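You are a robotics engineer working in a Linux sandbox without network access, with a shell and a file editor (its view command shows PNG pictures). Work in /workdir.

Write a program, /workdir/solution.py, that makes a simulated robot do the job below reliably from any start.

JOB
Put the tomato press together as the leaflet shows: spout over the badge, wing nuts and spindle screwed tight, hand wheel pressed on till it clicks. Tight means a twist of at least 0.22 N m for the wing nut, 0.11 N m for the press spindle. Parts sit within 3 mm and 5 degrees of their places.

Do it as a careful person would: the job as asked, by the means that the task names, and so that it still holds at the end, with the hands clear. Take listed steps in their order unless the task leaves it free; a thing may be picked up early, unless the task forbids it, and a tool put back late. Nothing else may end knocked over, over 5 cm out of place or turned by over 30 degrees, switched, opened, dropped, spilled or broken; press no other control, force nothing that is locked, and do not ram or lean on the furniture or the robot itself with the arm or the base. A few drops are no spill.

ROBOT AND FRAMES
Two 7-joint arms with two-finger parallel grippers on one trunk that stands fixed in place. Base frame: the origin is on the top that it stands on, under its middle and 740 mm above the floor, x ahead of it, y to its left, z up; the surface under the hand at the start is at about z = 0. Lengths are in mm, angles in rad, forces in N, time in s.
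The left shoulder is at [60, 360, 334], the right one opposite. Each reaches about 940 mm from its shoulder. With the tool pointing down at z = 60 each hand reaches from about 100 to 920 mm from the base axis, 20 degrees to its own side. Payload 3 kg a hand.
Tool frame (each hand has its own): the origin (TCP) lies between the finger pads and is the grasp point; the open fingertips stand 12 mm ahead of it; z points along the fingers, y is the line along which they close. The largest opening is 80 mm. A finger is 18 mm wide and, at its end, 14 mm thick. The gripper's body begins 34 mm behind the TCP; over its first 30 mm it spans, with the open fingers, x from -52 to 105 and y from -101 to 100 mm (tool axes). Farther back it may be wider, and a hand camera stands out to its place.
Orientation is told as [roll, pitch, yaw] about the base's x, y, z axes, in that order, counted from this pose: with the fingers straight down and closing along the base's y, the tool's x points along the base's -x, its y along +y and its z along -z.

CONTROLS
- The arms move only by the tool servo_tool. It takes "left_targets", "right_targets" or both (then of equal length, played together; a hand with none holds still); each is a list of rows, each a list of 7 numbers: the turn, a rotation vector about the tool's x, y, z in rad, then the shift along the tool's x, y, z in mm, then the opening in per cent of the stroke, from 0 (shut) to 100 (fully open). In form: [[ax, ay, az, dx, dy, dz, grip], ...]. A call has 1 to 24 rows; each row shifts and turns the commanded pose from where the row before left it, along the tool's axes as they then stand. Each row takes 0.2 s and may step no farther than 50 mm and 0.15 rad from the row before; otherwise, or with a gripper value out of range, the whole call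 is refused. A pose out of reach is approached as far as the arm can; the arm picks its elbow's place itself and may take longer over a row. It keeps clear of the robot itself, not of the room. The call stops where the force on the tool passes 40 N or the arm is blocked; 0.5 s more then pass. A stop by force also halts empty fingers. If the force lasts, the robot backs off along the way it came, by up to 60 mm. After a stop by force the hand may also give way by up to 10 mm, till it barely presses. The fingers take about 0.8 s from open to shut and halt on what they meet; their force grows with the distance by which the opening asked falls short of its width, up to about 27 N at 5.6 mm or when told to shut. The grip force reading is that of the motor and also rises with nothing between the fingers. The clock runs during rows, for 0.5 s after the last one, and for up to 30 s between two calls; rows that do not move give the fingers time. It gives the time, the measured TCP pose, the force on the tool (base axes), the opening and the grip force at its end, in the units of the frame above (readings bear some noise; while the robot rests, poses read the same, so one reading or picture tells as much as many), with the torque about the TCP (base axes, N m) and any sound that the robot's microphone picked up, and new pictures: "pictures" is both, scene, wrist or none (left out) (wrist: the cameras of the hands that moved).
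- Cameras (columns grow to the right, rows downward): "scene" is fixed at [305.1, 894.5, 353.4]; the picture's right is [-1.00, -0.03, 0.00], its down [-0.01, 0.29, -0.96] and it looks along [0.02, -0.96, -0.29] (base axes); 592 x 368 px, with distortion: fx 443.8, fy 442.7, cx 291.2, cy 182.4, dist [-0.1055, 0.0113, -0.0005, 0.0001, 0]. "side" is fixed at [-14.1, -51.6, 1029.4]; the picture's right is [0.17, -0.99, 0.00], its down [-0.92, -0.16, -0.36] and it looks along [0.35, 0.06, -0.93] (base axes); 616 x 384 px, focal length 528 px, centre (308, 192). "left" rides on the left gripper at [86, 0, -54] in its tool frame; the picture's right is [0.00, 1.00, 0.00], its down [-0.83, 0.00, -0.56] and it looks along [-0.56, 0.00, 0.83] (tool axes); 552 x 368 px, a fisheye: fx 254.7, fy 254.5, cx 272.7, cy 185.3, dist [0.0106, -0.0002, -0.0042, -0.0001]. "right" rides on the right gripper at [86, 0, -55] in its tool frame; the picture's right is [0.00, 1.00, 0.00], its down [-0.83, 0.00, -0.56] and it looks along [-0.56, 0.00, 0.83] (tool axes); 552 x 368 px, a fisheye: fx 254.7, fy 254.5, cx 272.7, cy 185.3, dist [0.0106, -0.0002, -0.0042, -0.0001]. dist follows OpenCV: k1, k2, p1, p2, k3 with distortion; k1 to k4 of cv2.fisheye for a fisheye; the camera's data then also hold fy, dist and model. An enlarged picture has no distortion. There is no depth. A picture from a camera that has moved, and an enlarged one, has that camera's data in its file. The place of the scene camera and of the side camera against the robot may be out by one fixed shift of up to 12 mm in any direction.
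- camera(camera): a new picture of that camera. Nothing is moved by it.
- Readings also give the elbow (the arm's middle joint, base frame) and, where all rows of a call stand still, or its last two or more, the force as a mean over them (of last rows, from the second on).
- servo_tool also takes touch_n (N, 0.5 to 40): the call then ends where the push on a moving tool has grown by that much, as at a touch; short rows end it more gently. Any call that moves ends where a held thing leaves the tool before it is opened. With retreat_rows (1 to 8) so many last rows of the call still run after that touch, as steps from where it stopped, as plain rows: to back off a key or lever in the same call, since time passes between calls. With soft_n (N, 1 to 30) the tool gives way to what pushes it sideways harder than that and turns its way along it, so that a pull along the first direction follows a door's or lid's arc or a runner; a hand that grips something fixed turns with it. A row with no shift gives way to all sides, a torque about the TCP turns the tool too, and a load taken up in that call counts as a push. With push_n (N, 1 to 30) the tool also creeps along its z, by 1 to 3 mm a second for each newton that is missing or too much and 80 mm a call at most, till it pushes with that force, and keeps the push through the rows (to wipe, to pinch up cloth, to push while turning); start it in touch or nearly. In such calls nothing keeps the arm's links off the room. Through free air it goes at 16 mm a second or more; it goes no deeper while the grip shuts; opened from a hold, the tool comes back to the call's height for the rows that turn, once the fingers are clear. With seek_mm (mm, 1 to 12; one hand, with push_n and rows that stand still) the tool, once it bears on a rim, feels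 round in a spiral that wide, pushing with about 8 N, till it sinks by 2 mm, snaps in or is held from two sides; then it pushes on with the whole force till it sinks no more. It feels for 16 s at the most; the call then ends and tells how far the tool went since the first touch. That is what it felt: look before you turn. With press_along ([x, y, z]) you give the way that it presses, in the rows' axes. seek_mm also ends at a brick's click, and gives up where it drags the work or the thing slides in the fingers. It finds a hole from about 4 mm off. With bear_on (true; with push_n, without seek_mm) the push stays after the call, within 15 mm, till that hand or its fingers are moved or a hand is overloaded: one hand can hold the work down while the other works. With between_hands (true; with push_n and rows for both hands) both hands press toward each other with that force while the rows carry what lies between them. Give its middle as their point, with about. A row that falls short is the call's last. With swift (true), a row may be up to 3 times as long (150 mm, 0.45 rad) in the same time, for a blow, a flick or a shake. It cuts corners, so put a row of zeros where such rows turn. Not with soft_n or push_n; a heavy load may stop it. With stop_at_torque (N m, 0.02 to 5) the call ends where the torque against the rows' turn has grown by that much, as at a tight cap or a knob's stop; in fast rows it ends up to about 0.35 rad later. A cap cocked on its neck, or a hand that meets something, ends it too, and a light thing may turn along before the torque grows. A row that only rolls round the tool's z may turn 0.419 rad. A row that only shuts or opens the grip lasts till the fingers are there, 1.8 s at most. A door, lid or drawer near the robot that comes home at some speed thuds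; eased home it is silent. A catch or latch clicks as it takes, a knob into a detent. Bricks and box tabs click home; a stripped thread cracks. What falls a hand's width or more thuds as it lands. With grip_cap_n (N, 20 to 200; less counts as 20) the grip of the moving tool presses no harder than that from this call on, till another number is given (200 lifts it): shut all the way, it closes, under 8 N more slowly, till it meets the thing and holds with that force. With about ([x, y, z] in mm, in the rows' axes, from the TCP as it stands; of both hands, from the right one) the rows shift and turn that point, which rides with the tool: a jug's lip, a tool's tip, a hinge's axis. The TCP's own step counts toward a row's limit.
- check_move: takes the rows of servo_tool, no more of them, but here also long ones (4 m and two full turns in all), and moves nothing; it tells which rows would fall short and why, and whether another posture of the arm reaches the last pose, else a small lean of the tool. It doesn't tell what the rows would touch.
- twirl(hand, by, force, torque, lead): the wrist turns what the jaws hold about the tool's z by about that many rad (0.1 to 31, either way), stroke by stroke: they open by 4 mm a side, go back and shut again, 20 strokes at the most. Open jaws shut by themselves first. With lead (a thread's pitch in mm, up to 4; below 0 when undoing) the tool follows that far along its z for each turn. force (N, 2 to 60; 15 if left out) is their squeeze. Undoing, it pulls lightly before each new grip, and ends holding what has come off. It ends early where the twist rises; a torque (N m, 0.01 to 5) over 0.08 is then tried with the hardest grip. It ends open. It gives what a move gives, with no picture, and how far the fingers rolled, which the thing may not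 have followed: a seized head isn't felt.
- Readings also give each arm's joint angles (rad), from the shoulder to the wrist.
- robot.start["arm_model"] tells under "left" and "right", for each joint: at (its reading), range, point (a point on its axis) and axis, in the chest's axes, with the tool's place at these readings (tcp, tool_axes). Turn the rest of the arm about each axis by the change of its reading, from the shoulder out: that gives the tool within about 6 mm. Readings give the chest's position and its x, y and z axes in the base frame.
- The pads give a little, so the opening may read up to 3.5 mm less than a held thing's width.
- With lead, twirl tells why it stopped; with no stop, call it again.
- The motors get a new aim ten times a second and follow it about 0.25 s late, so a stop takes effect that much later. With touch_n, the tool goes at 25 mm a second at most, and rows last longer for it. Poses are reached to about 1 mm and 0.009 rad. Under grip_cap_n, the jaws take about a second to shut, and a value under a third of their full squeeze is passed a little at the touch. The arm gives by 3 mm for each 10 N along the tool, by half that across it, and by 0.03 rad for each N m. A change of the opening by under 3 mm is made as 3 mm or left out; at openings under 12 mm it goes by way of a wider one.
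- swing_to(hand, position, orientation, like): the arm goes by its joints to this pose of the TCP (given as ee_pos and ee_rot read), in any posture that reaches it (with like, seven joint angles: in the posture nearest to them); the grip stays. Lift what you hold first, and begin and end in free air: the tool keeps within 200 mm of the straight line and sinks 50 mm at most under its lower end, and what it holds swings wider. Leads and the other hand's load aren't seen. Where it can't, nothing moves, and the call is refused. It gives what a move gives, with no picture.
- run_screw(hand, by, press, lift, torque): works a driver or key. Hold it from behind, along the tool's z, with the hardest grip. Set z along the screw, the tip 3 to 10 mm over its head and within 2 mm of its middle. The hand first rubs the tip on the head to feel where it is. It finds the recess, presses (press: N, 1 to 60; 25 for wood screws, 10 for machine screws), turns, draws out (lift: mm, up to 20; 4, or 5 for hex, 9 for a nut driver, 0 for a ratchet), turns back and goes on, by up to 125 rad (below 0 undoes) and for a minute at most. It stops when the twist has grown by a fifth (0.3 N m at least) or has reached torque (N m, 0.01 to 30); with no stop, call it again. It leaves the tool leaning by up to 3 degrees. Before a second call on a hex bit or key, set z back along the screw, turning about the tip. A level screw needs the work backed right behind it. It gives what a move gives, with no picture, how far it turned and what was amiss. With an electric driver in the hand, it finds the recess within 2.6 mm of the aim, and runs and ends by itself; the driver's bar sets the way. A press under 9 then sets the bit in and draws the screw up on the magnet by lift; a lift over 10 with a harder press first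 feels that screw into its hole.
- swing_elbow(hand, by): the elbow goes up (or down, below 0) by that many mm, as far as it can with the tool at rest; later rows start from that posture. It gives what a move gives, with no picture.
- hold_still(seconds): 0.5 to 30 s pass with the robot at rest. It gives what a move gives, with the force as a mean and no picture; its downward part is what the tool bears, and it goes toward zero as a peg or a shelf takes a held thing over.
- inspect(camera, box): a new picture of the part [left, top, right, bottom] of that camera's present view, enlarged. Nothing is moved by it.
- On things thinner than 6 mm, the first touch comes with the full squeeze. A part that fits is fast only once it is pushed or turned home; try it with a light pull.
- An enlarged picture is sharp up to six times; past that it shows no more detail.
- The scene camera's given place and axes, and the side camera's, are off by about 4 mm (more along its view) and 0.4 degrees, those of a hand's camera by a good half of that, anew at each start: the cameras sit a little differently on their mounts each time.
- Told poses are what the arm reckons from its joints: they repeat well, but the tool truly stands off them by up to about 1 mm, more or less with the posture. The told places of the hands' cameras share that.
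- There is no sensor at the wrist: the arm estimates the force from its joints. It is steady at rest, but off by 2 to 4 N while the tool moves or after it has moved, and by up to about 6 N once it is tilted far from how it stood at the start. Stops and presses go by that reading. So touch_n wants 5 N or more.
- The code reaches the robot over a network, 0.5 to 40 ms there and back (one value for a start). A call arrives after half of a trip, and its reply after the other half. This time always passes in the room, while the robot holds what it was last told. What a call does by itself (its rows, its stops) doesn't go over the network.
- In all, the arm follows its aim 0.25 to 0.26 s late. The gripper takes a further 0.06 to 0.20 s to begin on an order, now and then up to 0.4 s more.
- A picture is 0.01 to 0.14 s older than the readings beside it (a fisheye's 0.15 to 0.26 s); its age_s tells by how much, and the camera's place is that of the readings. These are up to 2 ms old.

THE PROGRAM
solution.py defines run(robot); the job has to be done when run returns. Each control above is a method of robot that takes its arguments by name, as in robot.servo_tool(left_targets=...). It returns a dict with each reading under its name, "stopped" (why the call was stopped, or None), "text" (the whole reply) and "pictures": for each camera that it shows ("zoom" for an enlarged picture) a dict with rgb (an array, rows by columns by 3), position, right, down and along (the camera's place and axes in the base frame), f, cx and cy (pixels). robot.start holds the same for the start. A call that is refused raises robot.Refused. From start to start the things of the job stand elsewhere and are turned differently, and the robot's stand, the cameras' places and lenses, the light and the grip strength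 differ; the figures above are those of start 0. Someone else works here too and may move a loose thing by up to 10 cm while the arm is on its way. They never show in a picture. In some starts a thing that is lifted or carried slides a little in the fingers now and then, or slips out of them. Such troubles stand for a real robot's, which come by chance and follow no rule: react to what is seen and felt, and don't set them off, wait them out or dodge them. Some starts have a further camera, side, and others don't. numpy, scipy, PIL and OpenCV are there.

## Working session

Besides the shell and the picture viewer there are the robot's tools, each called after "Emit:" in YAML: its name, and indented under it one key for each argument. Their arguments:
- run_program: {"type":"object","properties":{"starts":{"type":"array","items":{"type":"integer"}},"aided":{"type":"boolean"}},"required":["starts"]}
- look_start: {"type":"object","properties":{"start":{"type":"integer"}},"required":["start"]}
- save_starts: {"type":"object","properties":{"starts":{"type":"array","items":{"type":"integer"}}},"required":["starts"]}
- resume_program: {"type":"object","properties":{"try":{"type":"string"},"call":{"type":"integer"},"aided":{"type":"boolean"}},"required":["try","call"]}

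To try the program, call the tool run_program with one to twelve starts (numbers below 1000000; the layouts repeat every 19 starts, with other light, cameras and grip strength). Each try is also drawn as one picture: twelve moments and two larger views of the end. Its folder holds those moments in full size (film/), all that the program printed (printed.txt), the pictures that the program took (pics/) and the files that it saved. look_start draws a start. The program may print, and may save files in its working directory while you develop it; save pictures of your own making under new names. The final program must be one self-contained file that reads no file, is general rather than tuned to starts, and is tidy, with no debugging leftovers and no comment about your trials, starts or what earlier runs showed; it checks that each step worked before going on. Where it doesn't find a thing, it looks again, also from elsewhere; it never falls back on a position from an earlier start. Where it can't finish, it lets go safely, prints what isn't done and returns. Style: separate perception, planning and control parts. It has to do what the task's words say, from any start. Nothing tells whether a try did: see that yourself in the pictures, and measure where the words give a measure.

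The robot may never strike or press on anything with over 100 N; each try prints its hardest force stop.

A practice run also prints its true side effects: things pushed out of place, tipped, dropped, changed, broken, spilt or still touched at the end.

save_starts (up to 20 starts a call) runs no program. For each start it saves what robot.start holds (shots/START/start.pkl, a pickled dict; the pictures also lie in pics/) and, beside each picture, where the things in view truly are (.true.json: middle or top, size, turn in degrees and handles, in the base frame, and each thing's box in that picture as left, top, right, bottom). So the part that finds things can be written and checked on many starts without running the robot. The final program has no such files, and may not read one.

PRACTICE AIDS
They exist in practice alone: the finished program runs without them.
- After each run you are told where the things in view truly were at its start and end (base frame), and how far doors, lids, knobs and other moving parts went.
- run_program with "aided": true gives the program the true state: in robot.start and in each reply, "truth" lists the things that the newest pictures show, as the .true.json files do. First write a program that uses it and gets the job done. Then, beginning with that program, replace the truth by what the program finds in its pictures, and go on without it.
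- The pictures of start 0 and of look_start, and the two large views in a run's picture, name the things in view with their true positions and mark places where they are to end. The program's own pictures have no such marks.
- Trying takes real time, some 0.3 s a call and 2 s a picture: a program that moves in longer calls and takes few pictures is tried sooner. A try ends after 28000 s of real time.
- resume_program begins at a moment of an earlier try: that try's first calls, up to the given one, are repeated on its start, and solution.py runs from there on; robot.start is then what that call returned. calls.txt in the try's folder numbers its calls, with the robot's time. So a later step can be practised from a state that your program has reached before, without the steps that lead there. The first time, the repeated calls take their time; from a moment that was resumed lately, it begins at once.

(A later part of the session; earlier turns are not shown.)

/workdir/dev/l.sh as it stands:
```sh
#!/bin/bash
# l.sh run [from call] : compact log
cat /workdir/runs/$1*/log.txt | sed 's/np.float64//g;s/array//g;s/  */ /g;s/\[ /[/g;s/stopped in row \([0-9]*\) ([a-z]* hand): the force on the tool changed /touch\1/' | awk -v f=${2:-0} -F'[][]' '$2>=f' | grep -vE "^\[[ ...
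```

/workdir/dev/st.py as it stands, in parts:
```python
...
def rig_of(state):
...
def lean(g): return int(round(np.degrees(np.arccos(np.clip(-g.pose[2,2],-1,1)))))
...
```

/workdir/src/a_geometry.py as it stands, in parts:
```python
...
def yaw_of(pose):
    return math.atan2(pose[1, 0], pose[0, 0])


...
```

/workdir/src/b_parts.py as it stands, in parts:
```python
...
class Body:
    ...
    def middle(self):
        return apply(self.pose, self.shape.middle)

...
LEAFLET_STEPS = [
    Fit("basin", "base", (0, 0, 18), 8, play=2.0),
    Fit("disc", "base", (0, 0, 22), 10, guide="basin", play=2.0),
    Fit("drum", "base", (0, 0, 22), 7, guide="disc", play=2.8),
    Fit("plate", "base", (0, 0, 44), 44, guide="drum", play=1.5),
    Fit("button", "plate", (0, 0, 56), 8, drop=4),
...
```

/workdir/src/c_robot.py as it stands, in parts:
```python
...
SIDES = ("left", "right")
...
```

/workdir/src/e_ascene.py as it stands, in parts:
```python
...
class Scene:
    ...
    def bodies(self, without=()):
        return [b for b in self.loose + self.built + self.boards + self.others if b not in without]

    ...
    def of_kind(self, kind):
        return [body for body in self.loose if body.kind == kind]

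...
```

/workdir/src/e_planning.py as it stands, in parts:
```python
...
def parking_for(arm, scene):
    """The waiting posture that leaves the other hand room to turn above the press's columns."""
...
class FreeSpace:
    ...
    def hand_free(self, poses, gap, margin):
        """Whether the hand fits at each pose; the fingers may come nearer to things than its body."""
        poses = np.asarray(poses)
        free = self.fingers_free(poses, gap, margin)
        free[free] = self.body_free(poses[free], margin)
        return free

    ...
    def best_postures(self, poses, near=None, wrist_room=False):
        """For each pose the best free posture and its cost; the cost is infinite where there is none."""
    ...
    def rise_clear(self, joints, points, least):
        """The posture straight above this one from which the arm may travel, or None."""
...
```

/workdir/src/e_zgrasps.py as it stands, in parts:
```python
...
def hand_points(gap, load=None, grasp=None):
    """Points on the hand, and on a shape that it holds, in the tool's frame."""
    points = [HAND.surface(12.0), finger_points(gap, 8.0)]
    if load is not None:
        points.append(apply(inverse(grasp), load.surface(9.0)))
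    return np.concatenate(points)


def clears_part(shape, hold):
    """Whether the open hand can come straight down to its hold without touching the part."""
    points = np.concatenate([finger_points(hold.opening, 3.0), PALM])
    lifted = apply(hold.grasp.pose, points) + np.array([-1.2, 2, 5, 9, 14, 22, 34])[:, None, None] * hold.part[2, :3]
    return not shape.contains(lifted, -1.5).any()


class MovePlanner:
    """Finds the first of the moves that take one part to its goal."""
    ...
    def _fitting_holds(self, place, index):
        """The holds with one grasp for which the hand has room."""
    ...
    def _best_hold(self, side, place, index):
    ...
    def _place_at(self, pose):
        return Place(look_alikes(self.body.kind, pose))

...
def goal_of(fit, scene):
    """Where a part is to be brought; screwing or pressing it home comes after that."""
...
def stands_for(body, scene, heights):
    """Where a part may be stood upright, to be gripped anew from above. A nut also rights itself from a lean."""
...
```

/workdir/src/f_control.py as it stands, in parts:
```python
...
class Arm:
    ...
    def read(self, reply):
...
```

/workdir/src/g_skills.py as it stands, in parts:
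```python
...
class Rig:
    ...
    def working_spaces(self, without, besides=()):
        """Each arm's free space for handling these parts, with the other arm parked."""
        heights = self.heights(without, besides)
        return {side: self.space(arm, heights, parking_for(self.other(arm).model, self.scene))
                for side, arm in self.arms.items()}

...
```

```bash
cd /workdir; cat dev/fake.py; ls dev; cat dev/truth.py
```

```text
import pickle,json,glob
class Fake:
    class Refused(Exception): pass
    def __init__(s,n):
        s.start=pickle.load(open(f'/workdir/shots/{n}/start.pkl','rb'))
        s.start['truth']=max((json.load(open(f))['things'] for f in glob.glob(f'/workdir/shots/{n}/pics/*.true.json')),key=len)
        s.K={k:Kinematics(k,s.start) for k in SIDES};s.q={k:np.array(s.start[k+'_joint angles']) for k in SIDES};s.gap={k:80. for k in SIDES};s.n=0;s.zooms=0
    def rep(s,stop=None):
        s.n+=1;r={'stopped':stop,'text':'','t':s.n}
        for k in SIDES:
            T=s.K[k].tool(s.q[k]);r.update({k+'_ee_pos':T[:3,3],k+'_ee_rot':angles_of(T),k+'_joint angles':s.q[k],k+'_finger_gap':s.gap[k],k+'_finger_force':0,k+'_ft_force':[0,0,0],k+'_torque':[0,0,0]})
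        return r
    def swing_to(s,hand,position,orientation,like):
        s.q[hand]=np.array(like);return s.rep()
    def servo_tool(s,**kw):
        for k in SIDES:
            T=s.K[k].tool(s.q[k]);rows=kw.get(k+'_targets',[]);assert len(rows)<=24
            for r in rows:
                assert np.linalg.norm(r[3:6])<=50 and (np.linalg.norm(r[:3])<=.15 or (abs(r[2])<.419 and not r[0] and not r[1])),r
                T=T@shift(*r[3:6])@turn(r[:3]);q=s.K[k].follow(s.q[k],T)
                if q is None or s.K[k].slack(q)<0: return s.rep('out of reach')
                s.q[k]=q;s.gap[k]=r[6]*.8
        return s.rep()
    def hold_still(s,**k): return s.rep()
    def inspect(s,camera,box):
        s.zooms+=1;r=s.rep();T=s.K[camera].tool(s.q[camera])@CAMERA_MOUNT
        r['pictures']={'zoom':dict(rgb=np.zeros((60,60,3),np.uint8),position=T[:3,3],right=T[:3,0],down=T[:3,1],along=T[:3,2],f=60.,cx=30,cy=30)};return r
    camera=hold_still
aid.py
bias.py
c1.py
c2.py
c3.py
c4.py
c5.py
f1.py
fake.py
found21.pkl
found23.pkl
found25.pkl
found26.pkl
found28.pkl
found30.pkl
found32.pkl
found33.pkl
found35.pkl
found36.pkl
g1.py
g2.py
l.sh
lib0.py
log.py
m1.py
m2.py
m3.py
m4.py
m5.py
mk.py
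off.py
p1.py
p10.py
p11.py
p12.py
p13.py
p2.py
p3.py
p4.py
p5.py
p6.py
p7.py
p8.py
p9.py
par.sh
poses.pkl
q1.py
q2.py
q3.py
q4.py
q5.py
q6.py
q7.py
q8.py
r1.py
s1.py
s2.py
s3.py
slips.py
st.py
sub.py
sv.py
t.sh
truth.py
util.py
v1.py
v10.py
v11.py
v12.py
v9.py
vis.py
x1.py
x2.py
x3.py
x4.py
x5.py
x_probe.py
y1.py
y2.py
y3.py
y4.py
y5.py
z1.py
z2.py
z3.py
z4.py
z5.py
NAMES={'press base':'base','juice basin':'basin','draining disc':'disc','pierced drum':'drum','pressing plate':'plate','thrust button':'button','press crossbar':'crossbar','column sleeve':'sleeve','washer':'washer','wing nut':'nut','press spindle':'spindle','hand wheel':'wheel','press leaflet':'leaflet'}
def truth_scene(things):
    sc=Scene()
    for t in things:
        k=NAMES.get(t['name'])
        if not k: continue
        yaw=math.radians(t['yaw']+(90 if k=='leaflet' else 0))
        b=Body(k,shift(*t['centre'])@rot_z(yaw)@rot_x(math.radians(t['tilt']))@shift(*-SHAPES[k].middle))
        (sc.built if k=='base' else sc.others if k=='leaflet' else sc.loose).append(b)
    s=sorted((b.middle for b in sc.loose if b.kind=='sleeve'),key=lambda p:-p[1])
    w=sorted((b.middle for b in sc.loose if b.kind=='washer'),key=lambda p:-p[1])
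    d=s[0]+s[1]-w[0]-w[1];a=math.atan2(d[1],d[0])-math.atan2(-15,180)
    peg=shift(s[0][0],s[0][1],0)@rot_z(a)@shift(-20,-100)
    c=np.round(peg[:2,3]/10)*10
    sc.boards=[Body('peg board',peg),Body('drying board',shift(c[0]+3,c[1]+542))]
    sc.walls=(740+c[0]-340,-635+c[1]+250)
    return sc
```

```bash
cd /workdir; cat > dev/q2.py <<'E'
exec(open('/workdir/dev/st.py').read())
r,rig=rig_of('042_start82/state_*spindle*');sc=rig.scene
print([(b.kind,b.middle.round().tolist(),round(np.degrees(yaw_of(b.pose)))) for b in sc.bodies()],sc.walls)
body=sc.of_kind('spindle')[0];fit=LEAFLET_STEPS[-2];goal=goal_of(fit,sc)
print('parking',{s:parking_for(a.model,sc) for s,a in rig.arms.items()})
sp=rig.working_spaces([body]);P=MovePlanner(body,sp);st=stands_for(body,sc,sp['left'].heights);print(st[0].poses[0][:3,3])
for i,g in enumerate(P.grasps):
    row=[]
    for pl in (P.start,st[0],goal):
        h=P._fitting_holds(pl,i);row.append('%2d %s'%(len(h),''.join(s[0] if h and P._best_hold(s,pl,i) else '-' for s in SIDES)))
    if any(x[:2]!=' 0' for x in row[:1]) or g.straight: print(i,lean(g),g.width,g.straight,row)
there=P._place_at(st[0].poses[0])
print([[s for s in SIDES if P._best_hold(s,there,i)] for i in range(3)])
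E
python3 dev/q2.py
```

```text
[('wheel', [372.0, -444.0, 17.0], 4), ('spindle', [259.0, -304.0, 20.0], -156), ('base', [278.0, -49.0, 78.0], -88), ('basin', [268.0, -50.0, 31.0], -88), ('disc', [280.0, -47.0, 33.0], 4), ('drum', [280.0, -49.0, 55.0], -23), ('plate', [279.0, -50.0, 76.0], 38), ('button', [279.0, -50.0, 107.0], -116), ('sleeve', [284.0, -131.0, 73.0], -22), ('sleeve', [277.0, 33.0, 73.0], -21), ('crossbar', [280.0, -49.0, 140.0], 92), ('washer', [283.0, -131.0, 145.0], -171), ('washer', [276.0, 33.0, 146.0], -133), ('nut', [283.0, -131.0, 157.0], -172), ('nut', [276.0, 33.0, 157.0], -145), ('drying board', [344.0, 236.0, 4.0], 0), ('peg board', [339.0, -300.0, 21.0], 0), ('leaflet', [633.0, -16.0, 132.0], 0)] (np.float64(739.0), np.float64(-677.0))
parking {'left': array([-0.60, -0.75,  0.00,  2.35,  0.00,  1.54,  0.00]), 'right': array([ 0.00, -0.75,  0.00,  2.35,  0.00,  1.54,  0.00])}
[ 359.47 -311.83   10.00]
0 0 23.6 True [' 0 --', '24 lr', '24 lr']
1 0 23.6 True [' 0 --', '24 l-', '24 lr']
2 0 23.6 True [' 0 --', '24 --', '24 lr']
33 75 23.6 False [' 1 --', '16 lr', '15 lr']
34 75 23.6 False [' 1 --', '16 lr', '15 lr']
35 75 23.6 False [' 1 --', '16 lr', '15 lr']
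36 75 23.6 False [' 1 --', ' 0 --', '16 lr']
37 75 23.6 False [' 1 --', ' 0 --', '16 lr']
38 75 23.6 False [' 1 --', ' 0 --', '16 lr']
39 90 23.6 False [' 1 --', ' 0 --', ' 2 lr']
40 90 23.6 False [' 1 --', ' 0 --', ' 2 lr']
41 90 23.6 False [' 1 --', ' 0 --', ' 2 lr']
42 90 23.6 False [' 1 --', ' 0 --', ' 0 --']
43 90 23.6 False [' 1 --', ' 0 --', ' 0 --']
44 90 23.6 False [' 1 --', ' 0 --', ' 0 --']
45 110 23.6 False [' 1 --', ' 0 --', ' 0 --']
46 110 23.6 False [' 1 --', ' 0 --', ' 0 --']
47 110 23.6 False [' 1 --', ' 0 --', ' 0 --']
48 110 23.6 False [' 1 --', ' 0 --', ' 0 --']
49 110 23.6 False [' 1 --', ' 0 --', ' 0 --']
50 110 23.6 False [' 1 --', ' 0 --', ' 0 --']
57 90 12.5 False [' 1 --', ' 0 --', ' 0 --']
58 90 12.5 False [' 1 --', ' 0 --', ' 0 --']
[[], [], []]
```

```bash
cd /workdir; cat >> dev/q2.py <<'E'
print('----')
for s in SIDES:
    space=sp[s];holds=P._fitting_holds(there,0);print(s,len(holds),[(h.opening,h.rise,round(h.cost,2)) for h in holds[:2]])
    J,c=space.best_postures([h.tool for h in holds]);print(c.round(1))
    for h,q,cc in list(zip(holds,J,c))[:3]:
        h=h._replace(joints=q);print(q,clears_part(body.shape,h),space.hand_free([h.tool],h.opening,1.5),space.rise_clear(q,hand_points(h.opening,body.shape,h.grasp.pose),45))
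space=sp['right'];holds=P._fitting_holds(P.start,39);J,c=space.best_postures([h.tool for h in holds]);print(c,J,holds[0].tool)
h=holds[0]._replace(joints=J[0]);print(clears_part(body.shape,h),space.rise_clear(J[0],hand_points(h.opening,body.shape,h.grasp.pose),45))
E
python3 dev/q2.py | sed -n '/----/,$p'
```

```text
----
left 24 [(35.6, 0.0, np.float64(0.0)), (35.6, 0.0, np.float64(0.0))]
[1.30 1.20 1.30 1.70 2.90 2.00 1.40 1.20 1.30 1.20 1.20 1.20 1.30 1.20 1.20 1.30 1.20 1.20 1.20 1.30 1.20 1.20 1.20 1.20]
[ 1.02  0.95  0.17  1.35 -0.18  0.87  1.24] True [ True] None
[ 1.00  0.95  0.21  1.34 -0.22  0.87  1.52] True [ True] None
[ 1.07  0.94  0.11  1.35 -0.12  0.86  1.73] True [ True] None
right 24 [(35.6, 0.0, np.float64(0.0)), (35.6, 0.0, np.float64(0.0))]
[2.20 2.10 2.10 2.20 2.20 2.10 2.20 2.20 2.30 2.30 2.10 2.20 2.20 2.10 2.20 2.20 2.10 2.10 2.20 2.20 2.10 2.10 2.20 2.10]
[-0.55  0.47  0.91  2.58  2.16 -0.45 -1.91] True [ True] None
[-0.54  0.47  0.90  2.57  2.18 -0.44 -2.19] True [ True] None
[-0.52  0.46  0.88  2.57  2.20 -0.44 -2.47] True [ True] None
[inf] [[0.00 0.00 0.00 0.00 0.00 0.00 0.00]] [[  -0.41    0.91    0.01  253.75]
 [   0.91    0.41   -0.01 -291.38]
 [  -0.01    0.00   -1.00   23.28]
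 [   0.00    0.00    0.00    1.00]]
True None
```

```bash
cd /workdir; W=170 dev/l.sh 042_start85 | grep -E "=====|TROUBLE|examine|CHECK|inserted|centre|support|press \[|seek|touch" | sed -n 1,62p
```

```text
[56] ===== basin left [440.80 292.98 21.00] 0.256 10 0.779 [326.30 -50.04 18.00] 0.000 22.000 22.000 0.000
[68] examine basin [438.99 293.22 20.64] 0.000 moved [-1.81 0.23 -0.36] 0.673
[86] press [325.41 -51.00 -0.00] 0.044 moved [-0.88 -0.96] 0.732
[86] support base [325.31 -50.99 -0.51] moved [-0.10 0.01 -0.51] 0.733
[88] ===== basin left held 0.584 9.900 0.270 [325.41 -51.00 18.00] 0.000 9.900 21.900 0.000
[97] press [325.66 -51.22 -0.00] 0.044 moved [0.25 -0.23] 0.709
[97] support base [325.53 -51.23 -0.63] moved [-0.13 -0.01 -0.63] 0.715
[103] touch 2.903 [-0.10 -0.60 -1.50]
[103] inserted [0.56 0.10 -0.10] [-0.10 -0.60 -1.50] [-0.04 -0.06 0.15]
[103] centre [-0.43 -0.10 -0.00]
[116] press [326.04 -51.27 -0.00] 0.044 moved [0.38 -0.05] 0.692
[116] examine basin [326.98 -63.96 30.48] 0.000 moved [0.88 -0.73 0.11] 0.718
[116] CHECK basin [0.53 -0.71 -0.52] -0.016 -0.519
[116] ===== disc right [257.17 314.36 18.85] 45.001 23.600 4.534 [326.60 -51.96 22.00] 0.000 35.600 35.600 0.000
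[131] examine disc [258.76 313.46 18.52] 0.000 moved [1.59 -0.89 -0.33] 0.836
[151] press [326.17 -49.84 -0.00] 0.043 moved [0.13 1.44] 0.697 [0.8, -1.1]
[151] support basin [326.98 -50.97 17.51] moved [-0.03 -0.06 -0.49] 0.726
[158] touch 1.766 [1.90 -1.40 0.70]
[158] inserted [-0.01 0.81 -1.23] [1.90 -1.40 0.70] [0.25 0.41 0.15]
[158] centre [-0.80 0.32 -0.00]
[165] touch 2.600 [2.70 -1.20 0.50]
[180] press [326.83 -50.78 -0.00] 0.046 moved [0.66 -0.94] 0.719 [0.8, -0.9]
[180] examine disc [327.06 -52.00 32.51] 0.000 moved [0.88 -1.35 -0.15] 0.798
[180] CHECK disc [0.17 -1.23 -0.64] 1.547 -0.640
[180] ===== drum left [441.14 110.66 40.80] 0.256 3.200 0.134 [327.06 -52.00 22.00] 0.000 15.200 15.200 0.000
[192] examine drum [439.48 110.53 40.31] 0.000 moved [-1.66 -0.12 -0.49] 0.805
[198] TROUBLE the drum slipped out of the fingers
[199] TROUBLE the left hand was stopped on its way
[232] ===== drum left [441.16 109.64 40.80] 0.256 3.200 0.128 [326.61 -51.05 22.00] 0.000 15.200 15.200 0.000
[243] examine drum [440.34 110.43 40.54] 0.000 moved [-0.82 0.79 -0.26] 0.752
[261] press [325.80 -49.41 -0.00] 0.046 moved [-0.58 0.41] 0.662 [0.7, -0.9] [0.2, -1.2]
[261] support disc [326.01 -50.62 22.22] moved [-0.04 0.02 0.22] 0.645
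[272] touch 2.085 [-0.90 -1.40 0.20]
[272] inserted [0.31 -0.26 -0.96] [-0.90 -1.40 0.20] [-0.02 -0.06 0.13]
[272] centre [-0.52 1.47 -0.00]
[287] press [325.81 -49.15 -0.00] 0.044 moved [0.01 0.26] 0.629 [0.3, -0.8] [-0.2, -0.3]
[287] examine drum [326.17 -49.47 54.96] 0.000 moved [0.64 -0.29 -0.26] 0.803
[287] CHECK drum [0.31 -0.31 -0.04] -0.498 -0.038
[287] ===== plate right [270.60 159.52 40.00] 0.256 23.600 0.588 [326.13 -49.45 44.00] 0.000 35.600 35.600 0.000
[300] examine plate [270.28 158.81 39.30] 0.000 moved [-0.33 -0.71 -0.70] 0.836
[319] press [325.80 -49.79 -0.00] 0.043 moved [-0.00 -0.64] 0.759 [0.7, -0.6] [-0.0, 0.1] [0.6, 0.1]
[319] support drum [326.39 -49.72 21.80] moved [0.03 -0.02 -0.20] 0.845
[325] touch 3.015 [1.30 1.00 0.40]
[325] inserted [0.87 -0.64 0.02] [1.30 1.00 0.40] [0.00 0.25 0.17]
[325] centre [-1.45 0.57 -0.00]
[327] touch 2.000 [0.40 -0.60 1.80]
[336] press [325.82 -49.84 -0.00] 0.045 moved [0.02 -0.05] 0.795 [0.7, -0.4] [-0.4, -0.4] [0.3, 0.2]
[336] examine plate [324.95 -49.49 75.87] 0.000 moved [0.02 -0.35 0.07] 0.802
[336] CHECK plate [-0.85 0.38 -0.13] -0.659 -0.125
[336] ===== button left [243.34 -392.72 14.90] 15.002 24 2.818 [324.95 -49.49 100.00] 0.000 36.000 36.000 0.000
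[352] examine button [243.96 -393.02 14.60] 0.000 moved [0.61 -0.31 -0.30] 0.810
[372] press [326.51 -50.78 -0.00] 0.045 moved [0.69 -0.93] 0.734 [0.2, -0.4] [-0.9, -0.4] [-0.2, -0.1] [-1.4, 0.3]
[372] support plate [324.70 -50.61 42.93] moved [-0.38 -0.09 -1.07] 0.743
[382] inserted [0.00 -0.46 0.94] [1.00 -0.50 -0.30] [-0.13 0.04 0.08]
[393] press [326.97 -50.73 -0.00] 0.044 moved [0.46 0.05] 0.749 [-0.4, -0.5] [-1.5, -0.5] [-1.1, -0.0] [-2.0, 0.1]
[393] examine button [324.38 -51.34 106.82] 0.000 moved [-0.17 -0.64 0.79] 0.859
[393] CHECK button [-0.02 -0.67 -0.28] -2.640 -0.283
[393] ===== sleeve left [361.12 -200.70 63.00] 0.256 20 1.571 [408.89 -47.09 18.00] 0.000 32.000 32.000 0.000
[402] examine sleeve [359.66 -201.35 62.66] 0.000 moved [-1.46 -0.65 -0.34] 0.834
[420] press [326.72 -51.05 -0.00] 0.046 moved [-0.26 -0.33] 0.695 [-0.2, -0.3] [-1.3, -0.2] [-0.9, 0.3] [-2.0, 0.6]
[420] support base [325.86 -51.06 -0.52] moved [-0.86 -0.01 -0.52] 0.743
[422] ===== sleeve left held 0.306 19.900 1.097 [408.63 -47.26 18.00] 0.000 19.900 31.900 0.000
```

```bash
cd /workdir; W=170 dev/l.sh 042_start85 | grep -E "TRUTH (press base|juice|drain|pierced|pressing)" | awk '{k=$3$4; s=$5" "$6" "$7; if (last[k]!=s && $7<90) print $1,$4,$5+0,$6+0,$7+0,$8+0,$9; last[k]=s}' | tr '\n' ';' | cut -c1-3500; cat dev/off.py
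```

```text
[72] basin 439 294 21 -26 0;[73] basin 439 294 33 -26 0;[74] basin 439 294 66 -26 0;[100] basin 328 -62 44 2 0;[101] basin 326 -62 44 2 0;[102] basin 327 -62 35 2 0;[103] basin 327 -62 31 2 0;[136] disc 257 315 31 0 0;[137] disc 257 316 65 0 0;[138] disc 257 316 64 0 0;[154] disc 327 -51 49 0 1;[155] disc 327 -51 50 0 1;[156] disc 327 -50 49 0 1;[157] disc 327 -50 38 0 1;[158] disc 327 -50 33 0 0;[159] disc 326 -50 35 0 0;[161] disc 326 -49 35 0 0;[163] disc 327 -49 36 0 0;[165] disc 326 -50 33 0 0;[195] drum 441 111 41 0 0;[196] drum 441 111 52 0 0;[197] drum 451 128 59 0 27;[198] drum 440 111 41 0 0;[247] drum 440 112 52 0 0;[248] drum 440 111 86 0 0;[264] drum 325 -50 68 0 0;[265] drum 325 -49 67 0 0;[266] drum 326 -50 68 0 0;[268] drum 325 -50 67 0 0;[269] drum 325 -49 68 0 0;[270] drum 326 -49 60 0 0;[271] drum 326 -49 59 0 0;[272] drum 326 -50 55 0 0;[273] drum 325 -48 57 0 0;[274] disc 326 -49 33 0 0;[274] drum 326 -49 57 0 0;[276] basin 326 -62 31 2 0;[276] disc 325 -49 33 0 0;[278] drum 326 -49 55 0 0;[304] plate 271 160 40 0 0;[305] plate 271 160 52 0 0;[306] plate 270 160 85 0 0;[307] plate 270 160 84 0 0;[324] plate 325 -49 80 0 0;[325] plate 326 -49 76 0 0;[326] plate 324 -49 78 0 0;[327] drum 325 -49 55 0 0;[327] plate 324 -49 76 0 0;[1079] plate 325 -49 76 0 0;[1314] disc 325 -50 33 0 0;[1678] drum 325 -50 55 0 0;[1678] plate 324 -48 76 0 2;[1763] basin 326 -64 31 2 0;[1763] disc 325 -53 33 0 0;[1763] drum 326 -54 55 0 0;[1763] plate 325 -54 76 0 0;
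"""off.py runs...: last true offsets of the parts from the base's axis, in the base's frame"""
import sys,glob,re,math,numpy as np
for pat in sys.argv[1:]:
  for d in sorted(glob.glob('/workdir/runs/'+pat+'*')):
    T={};hist={}
    for l in open(d+'/log.txt'):
        m=re.match(r'\[(\d+)\]\s+TRUTH (\D+?) (-?[\d.]+) (-?[\d.]+) (-?[\d.]+) (\S+) (\S+)',l)
        if m: T.setdefault(m[2],[]).append([float(m[i]) for i in(3,4,5,6)]+[int(m[1])])
    import json
    B=T.get('press base')
    if not B:
        f=glob.glob(d+'/../../shots/%d/pics/*side.true.json'%(int(d.split('start')[1])%19))+glob.glob(d+'/../../shots/%d/pics/*scene.true.json'%(int(d.split('start')[1])%19))
        t=json.load(open(f[0]));t=t['things'] if isinstance(t,dict) else t
        b=next(x for x in t if x['name']=='press base');B=[[*b['centre'],b['yaw'],0]]
    b=B[-1];a=math.radians(b[3]);R=np.array([[math.cos(a),-math.sin(a)],[math.sin(a),math.cos(a)]]);o=np.array(b[:2])+R@[0,1.0];s=d[-11:]
    for k,v in T.items():
        if k=='press base': continue
        x=v[-1];p=R.T@(np.array(x[:2])-o)
        if k=='juice basin': c=math.radians(x[3]-b[3]);p+=12*np.array([-math.sin(c),math.cos(c)])
        if k.split()[-1] in('washer','nut','sleeve'): continue
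        if np.linalg.norm(p)<12: s+=' %s(%.1f %.1f%s)'%(k.split()[-1][:4],*p,' %d°'%(x[3]-b[3]) if 'basin' in k else '')
    print(s,'base moves',len(B))
```

```bash
cd /workdir; W=200 dev/l.sh 042_start85 1560 | grep -vE "TRUTH (wing|washer)|settle" | awk -F'[][]' '$2<1800' | awk '/twirl/{n++; if(n%3)next} /TRUTH press spindle/{m++; if(m%4)next} 1' | cut -c1-170 | tail -62
```

```text
[1648] press [327.10 -51.23 -0.00] 0.040 moved [-0.01 -0.08] 0.764 [0.5, -0.7] [0.5, -1.4] [-0.2, 0.1] [-1.1, -0.1]
[1648] examine wheel [327.25 -51.13 184.68] 0.000 moved [0.17 -0.03 -1.87] 0.839
[1648] CHECK wheel [-0.18 -0.05 -1.87] 2.901 -1.870
[1648] ===== fasten wheel -0.000 left 0.254 [0.34 0.04 0.65 2.41 -0.04 0.69 0.82]
[1658] press [325.60 -49.52 -0.00] 0.041 moved [-1.50 1.70] 0.690 [0.5, -0.7] [0.4, -1.4] [-0.4, -0.1] [-1.3, -0.0]
[1658] examine wheel [325.82 -49.56 184.43] 0.000 moved [-1.25 1.62 -2.11] 0.842
[1658] ===== fasten wheel -2.114 right 0.240 [0.54 -0.19 0.33 2.68 0.10 0.65 -2.40]
[1668] press [327.34 -51.01 -0.00] 0.040 moved [1.74 -1.48] 0.738 [-0.4, -0.6] [0.2, -1.3] [-0.7, 0.1] [-1.9, 0.2]
[1668] examine wheel [326.85 -50.95 183.92] 0.000 moved [1.03 -1.39 -0.51] 0.849
[1670] down False [-0.15 0.15 -0.47] [-1.20 0.00 3.10]
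[1671] TRUTH hand wheel 326.000 -50.000 199.000 0 179
[1671] shut 54.800 [-1.10 -0.10 3.20]
[1672] TRUTH hand wheel 326.000 -50.000 199.000 0 180
[1672] push [327.00 -50.40 194.30] [-6.40 -3.30 22.80] None
[1673] TRUTH hand wheel 326.000 -51.000 202.000 0 179
[1674] TRUTH hand wheel 326.000 -51.000 209.000 0 179
[1674] pull False [326.90 -51.10 205.30] [-1.30 -1.40 1.60]
[1675] push [327.10 -50.60 194.60] [-6.40 -8.60 29.30] None
[1676] TRUTH hand wheel 326.000 -50.000 203.000 0 179
[1677] TRUTH hand wheel 330.000 -77.000 169.000 0 113
[1677] open 67.700 [-1.40 -1.00 2.60]
[1678] TRUTH pierced drum 325.000 -50.000 55.000 0 0
[1678] TRUTH pressing plate 324.000 -48.000 76.000 0 2
[1678] TRUTH thrust button 324.000 -47.000 107.000 0 2
[1678] TRUTH hand wheel 328.000 -81.000 95.000 0 119
[1685] press [327.33 -50.79 -0.00] 0.041 moved [-0.01 0.21] 0.689 [-0.0, -1.0] [0.4, -1.4] [-0.5, -0.8] [-1.3, 0.1]
[1685] examine wheel [327.61 -50.39 157.84] 3.142 moved [0.30 0.56 -28.71] 0.186
[1685] TROUBLE the wheel is not where it was
[1715] wheel [((0.21), ([293.00, 596.00, 12.00]), 180), ((0.16), ([368.00, 557.00, 14.00]), 0)]
[1745] DUMP {'wheel'} [([326.16, -51.67, 0.00])]
[1745] ===== wheel left [329.39 -83.34 93.68] 136.002 25.40001 6.506 [337.64 147.21 32.93] 1.396 37.40001 37.40001 0.000
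[1758] press [326.23 -50.29 -0.00] 0.040 moved [-0.42 0.06] 0.750 [0.4, -0.5] [0.6, -1.3] [-0.4, -0.7] [-1.2, 0.3]
[1758] examine wheel [329.09 -83.30 94.36] 2.094 moved [-0.30 0.04 0.68] 0.638
[1760] down False [0.00 -0.54 -0.28] [0.10 -2.30 1.50]
[1761] TRUTH hand wheel 329.000 -81.000 94.000 0 119
[1761] shut 24.400 [0.10 -2.40 1.60]
[1762] TRUTH thrust button 324.000 -48.000 107.000 0 0
[1762] TRUTH hand wheel 329.000 -81.000 105.000 0 119
[1763] TRUTH juice basin 326.000 -64.000 31.000 2.000 0
[1763] TRUTH draining disc 325.000 -53.000 33.000 0 0
[1763] TRUTH pierced drum 326.000 -54.000 55.000 0 0
[1763] TRUTH pressing plate 325.000 -54.000 76.000 0 0
[1763] TRUTH thrust button 325.000 -54.000 107.000 0 0
[1763] TRUTH hand wheel 332.000 -93.000 217.000 0 166
[1764] TRUTH hand wheel 332.000 -93.000 216.000 0 166
[1765] grip wheel 24.400 [13.34 0.82 3.42] [0.06 -1.25 -0.05] 0.741
[1765] ===== wheel left held 151.994 25.400 0.382 [360.87 147.21 44.76] 2.094 25.400 37.400 0.000
[1766] TRUTH hand wheel 332.000 -92.000 226.000 0 166
[1767] TRUTH hand wheel 351.000 148.000 213.000 0 121
[1768] TRUTH hand wheel 352.000 148.000 83.000 0 121
[1770] grip wheel 24.400 [14.85 1.89 3.99] [0.05 -1.26 -0.05] 0.665
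[1771] TRUTH hand wheel 351.000 149.000 44.000 0 122
[1773] TRUTH hand wheel 350.000 149.000 44.000 0 122
[1775] TRUTH hand wheel 351.000 149.000 43.000 0 122
[1778] TRUTH hand wheel 351.000 149.000 39.000 0 122
[1778] inserted [0.05 0.12 0.17] [0.50 -3.50 0.50] [0.10 -0.10 -0.08]
[1779] TRUTH hand wheel 343.000 154.000 22.000 0 180
[1779] open 37.400 [0.50 -3.50 1.10]
[1781] ===== wheel right [350.00 147.21 38.50] 89.955 55.972588 4.103 [341.44 147.21 16.65] 0.750 67.97259 67.97259 0.000
[1798] examine wheel [342.94 153.07 21.79] 3.142 moved [-7.06 5.85 -16.71] 0.770
[1798] replan [-12.08 5.83 -16.61] 1.048
[1798] ===== wheel left [342.94 153.07 20.55] 149.999 55.986298 4.305 [337.64 147.21 32.93] 1.396 67.9863 67.9863 7.000
```

```bash
cd /workdir; n=$(ls runs/042_start85/state_*wheel* | sed 's/.*state_0*//;s/_.*//'); W=200 dev/l.sh 042_start85 $n | grep -E "=====|TROUBLE|examine|CHECK|TRUTH hand|grip|wheel \[|push" | awk -F'[][]' '$2<1648' | awk '/TRUTH/{if($NF==p)next;p=$NF} 1' | cut -c1-150 | head -60
```

```text
[1508] examine spindle [326.83 -50.81 151.56] 0.000 moved [-0.35 0.16 -0.94] 0.770
[1508] CHECK spindle [0.33 -0.10 -0.93] 3.002 -0.935
[1508] ===== wheel right [339.37 -450.72 17.76] 15.002 56 4.211 [350.00 -393.02 6.78] 0.000 68.000 68.000 0.000
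[1518] examine wheel [340.34 -450.37 16.22] 0.717 moved [0.96 0.35 -1.54] 0.805
[1522] TRUTH hand wheel 340.000 -450.000 18.000 0 42
[1526] grip wheel 54.800 [-0.16 1.04 0.03] [0.00 -0.01 -0.00] 0.679
[1527] TRUTH hand wheel 408.000 -484.000 14.000 0 178
[1527] TROUBLE the wheel slipped out of the fingers
[1528] TRUTH hand wheel 407.000 -484.000 14.000 0 180
[1558] wheel [((0.8), ([407.00, -486.00, -2.00]), 0), ((0.21), ([408.00, 493.00, 12.00]), 0)]
[1571] examine wheel [407.89 -484.38 -0.89] 0.000 moved [0.89 1.51 1.14] 0.808
[1571] ===== wheel right [407.89 -484.38 -0.89] 0.256 55.98633 1.613 [326.24 -50.01 176.00] 0.000 67.98633 67.98633 0.000
[1584] examine wheel [407.56 -485.76 -0.86] 0.000 moved [-0.34 -1.38 0.03] 0.821
[1592] grip wheel 54.400 [-0.01 0.83 0.23] [-0.00 0.00 -0.00] 0.692
[1599] TRUTH hand wheel 325.000 -50.000 249.000 0 179
[1600] TRUTH hand wheel 303.000 -11.000 248.000 0 180
[1603] TRUTH hand wheel 325.000 -49.000 248.000 0 179
[1605] grip wheel 54.400 [-0.13 1.47 -0.53] [-0.00 0.00 -0.00] 0.651
[1606] TRUTH hand wheel 324.000 -50.000 216.000 0 180
[1610] push [327.70 -49.00 200.90] [-6.50 -6.60 24.00] None
[1613] push [328.00 -49.20 200.80] [-4.60 -7.40 29.40] None
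[1623] examine wheel [327.16 -50.62 184.42] 0.000 moved [0.08 0.72 -2.13] 0.870
[1623] CHECK wheel [0.06 -0.36 -2.13] -3.066 -2.133
[1623] ===== fasten wheel 0.000 right 0.248 [0.17 -0.24 0.72 2.67 0.26 0.67 -2.33]
[1631] examine wheel [327.17 -50.78 184.86] 0.000 moved [-0.02 0.21 -1.69] 0.855
[1635] push [327.40 -49.40 195.20] [-6.60 -3.20 23.50] None
[1638] push [327.80 -49.90 195.10] [-8.40 -9.60 29.40] None
```

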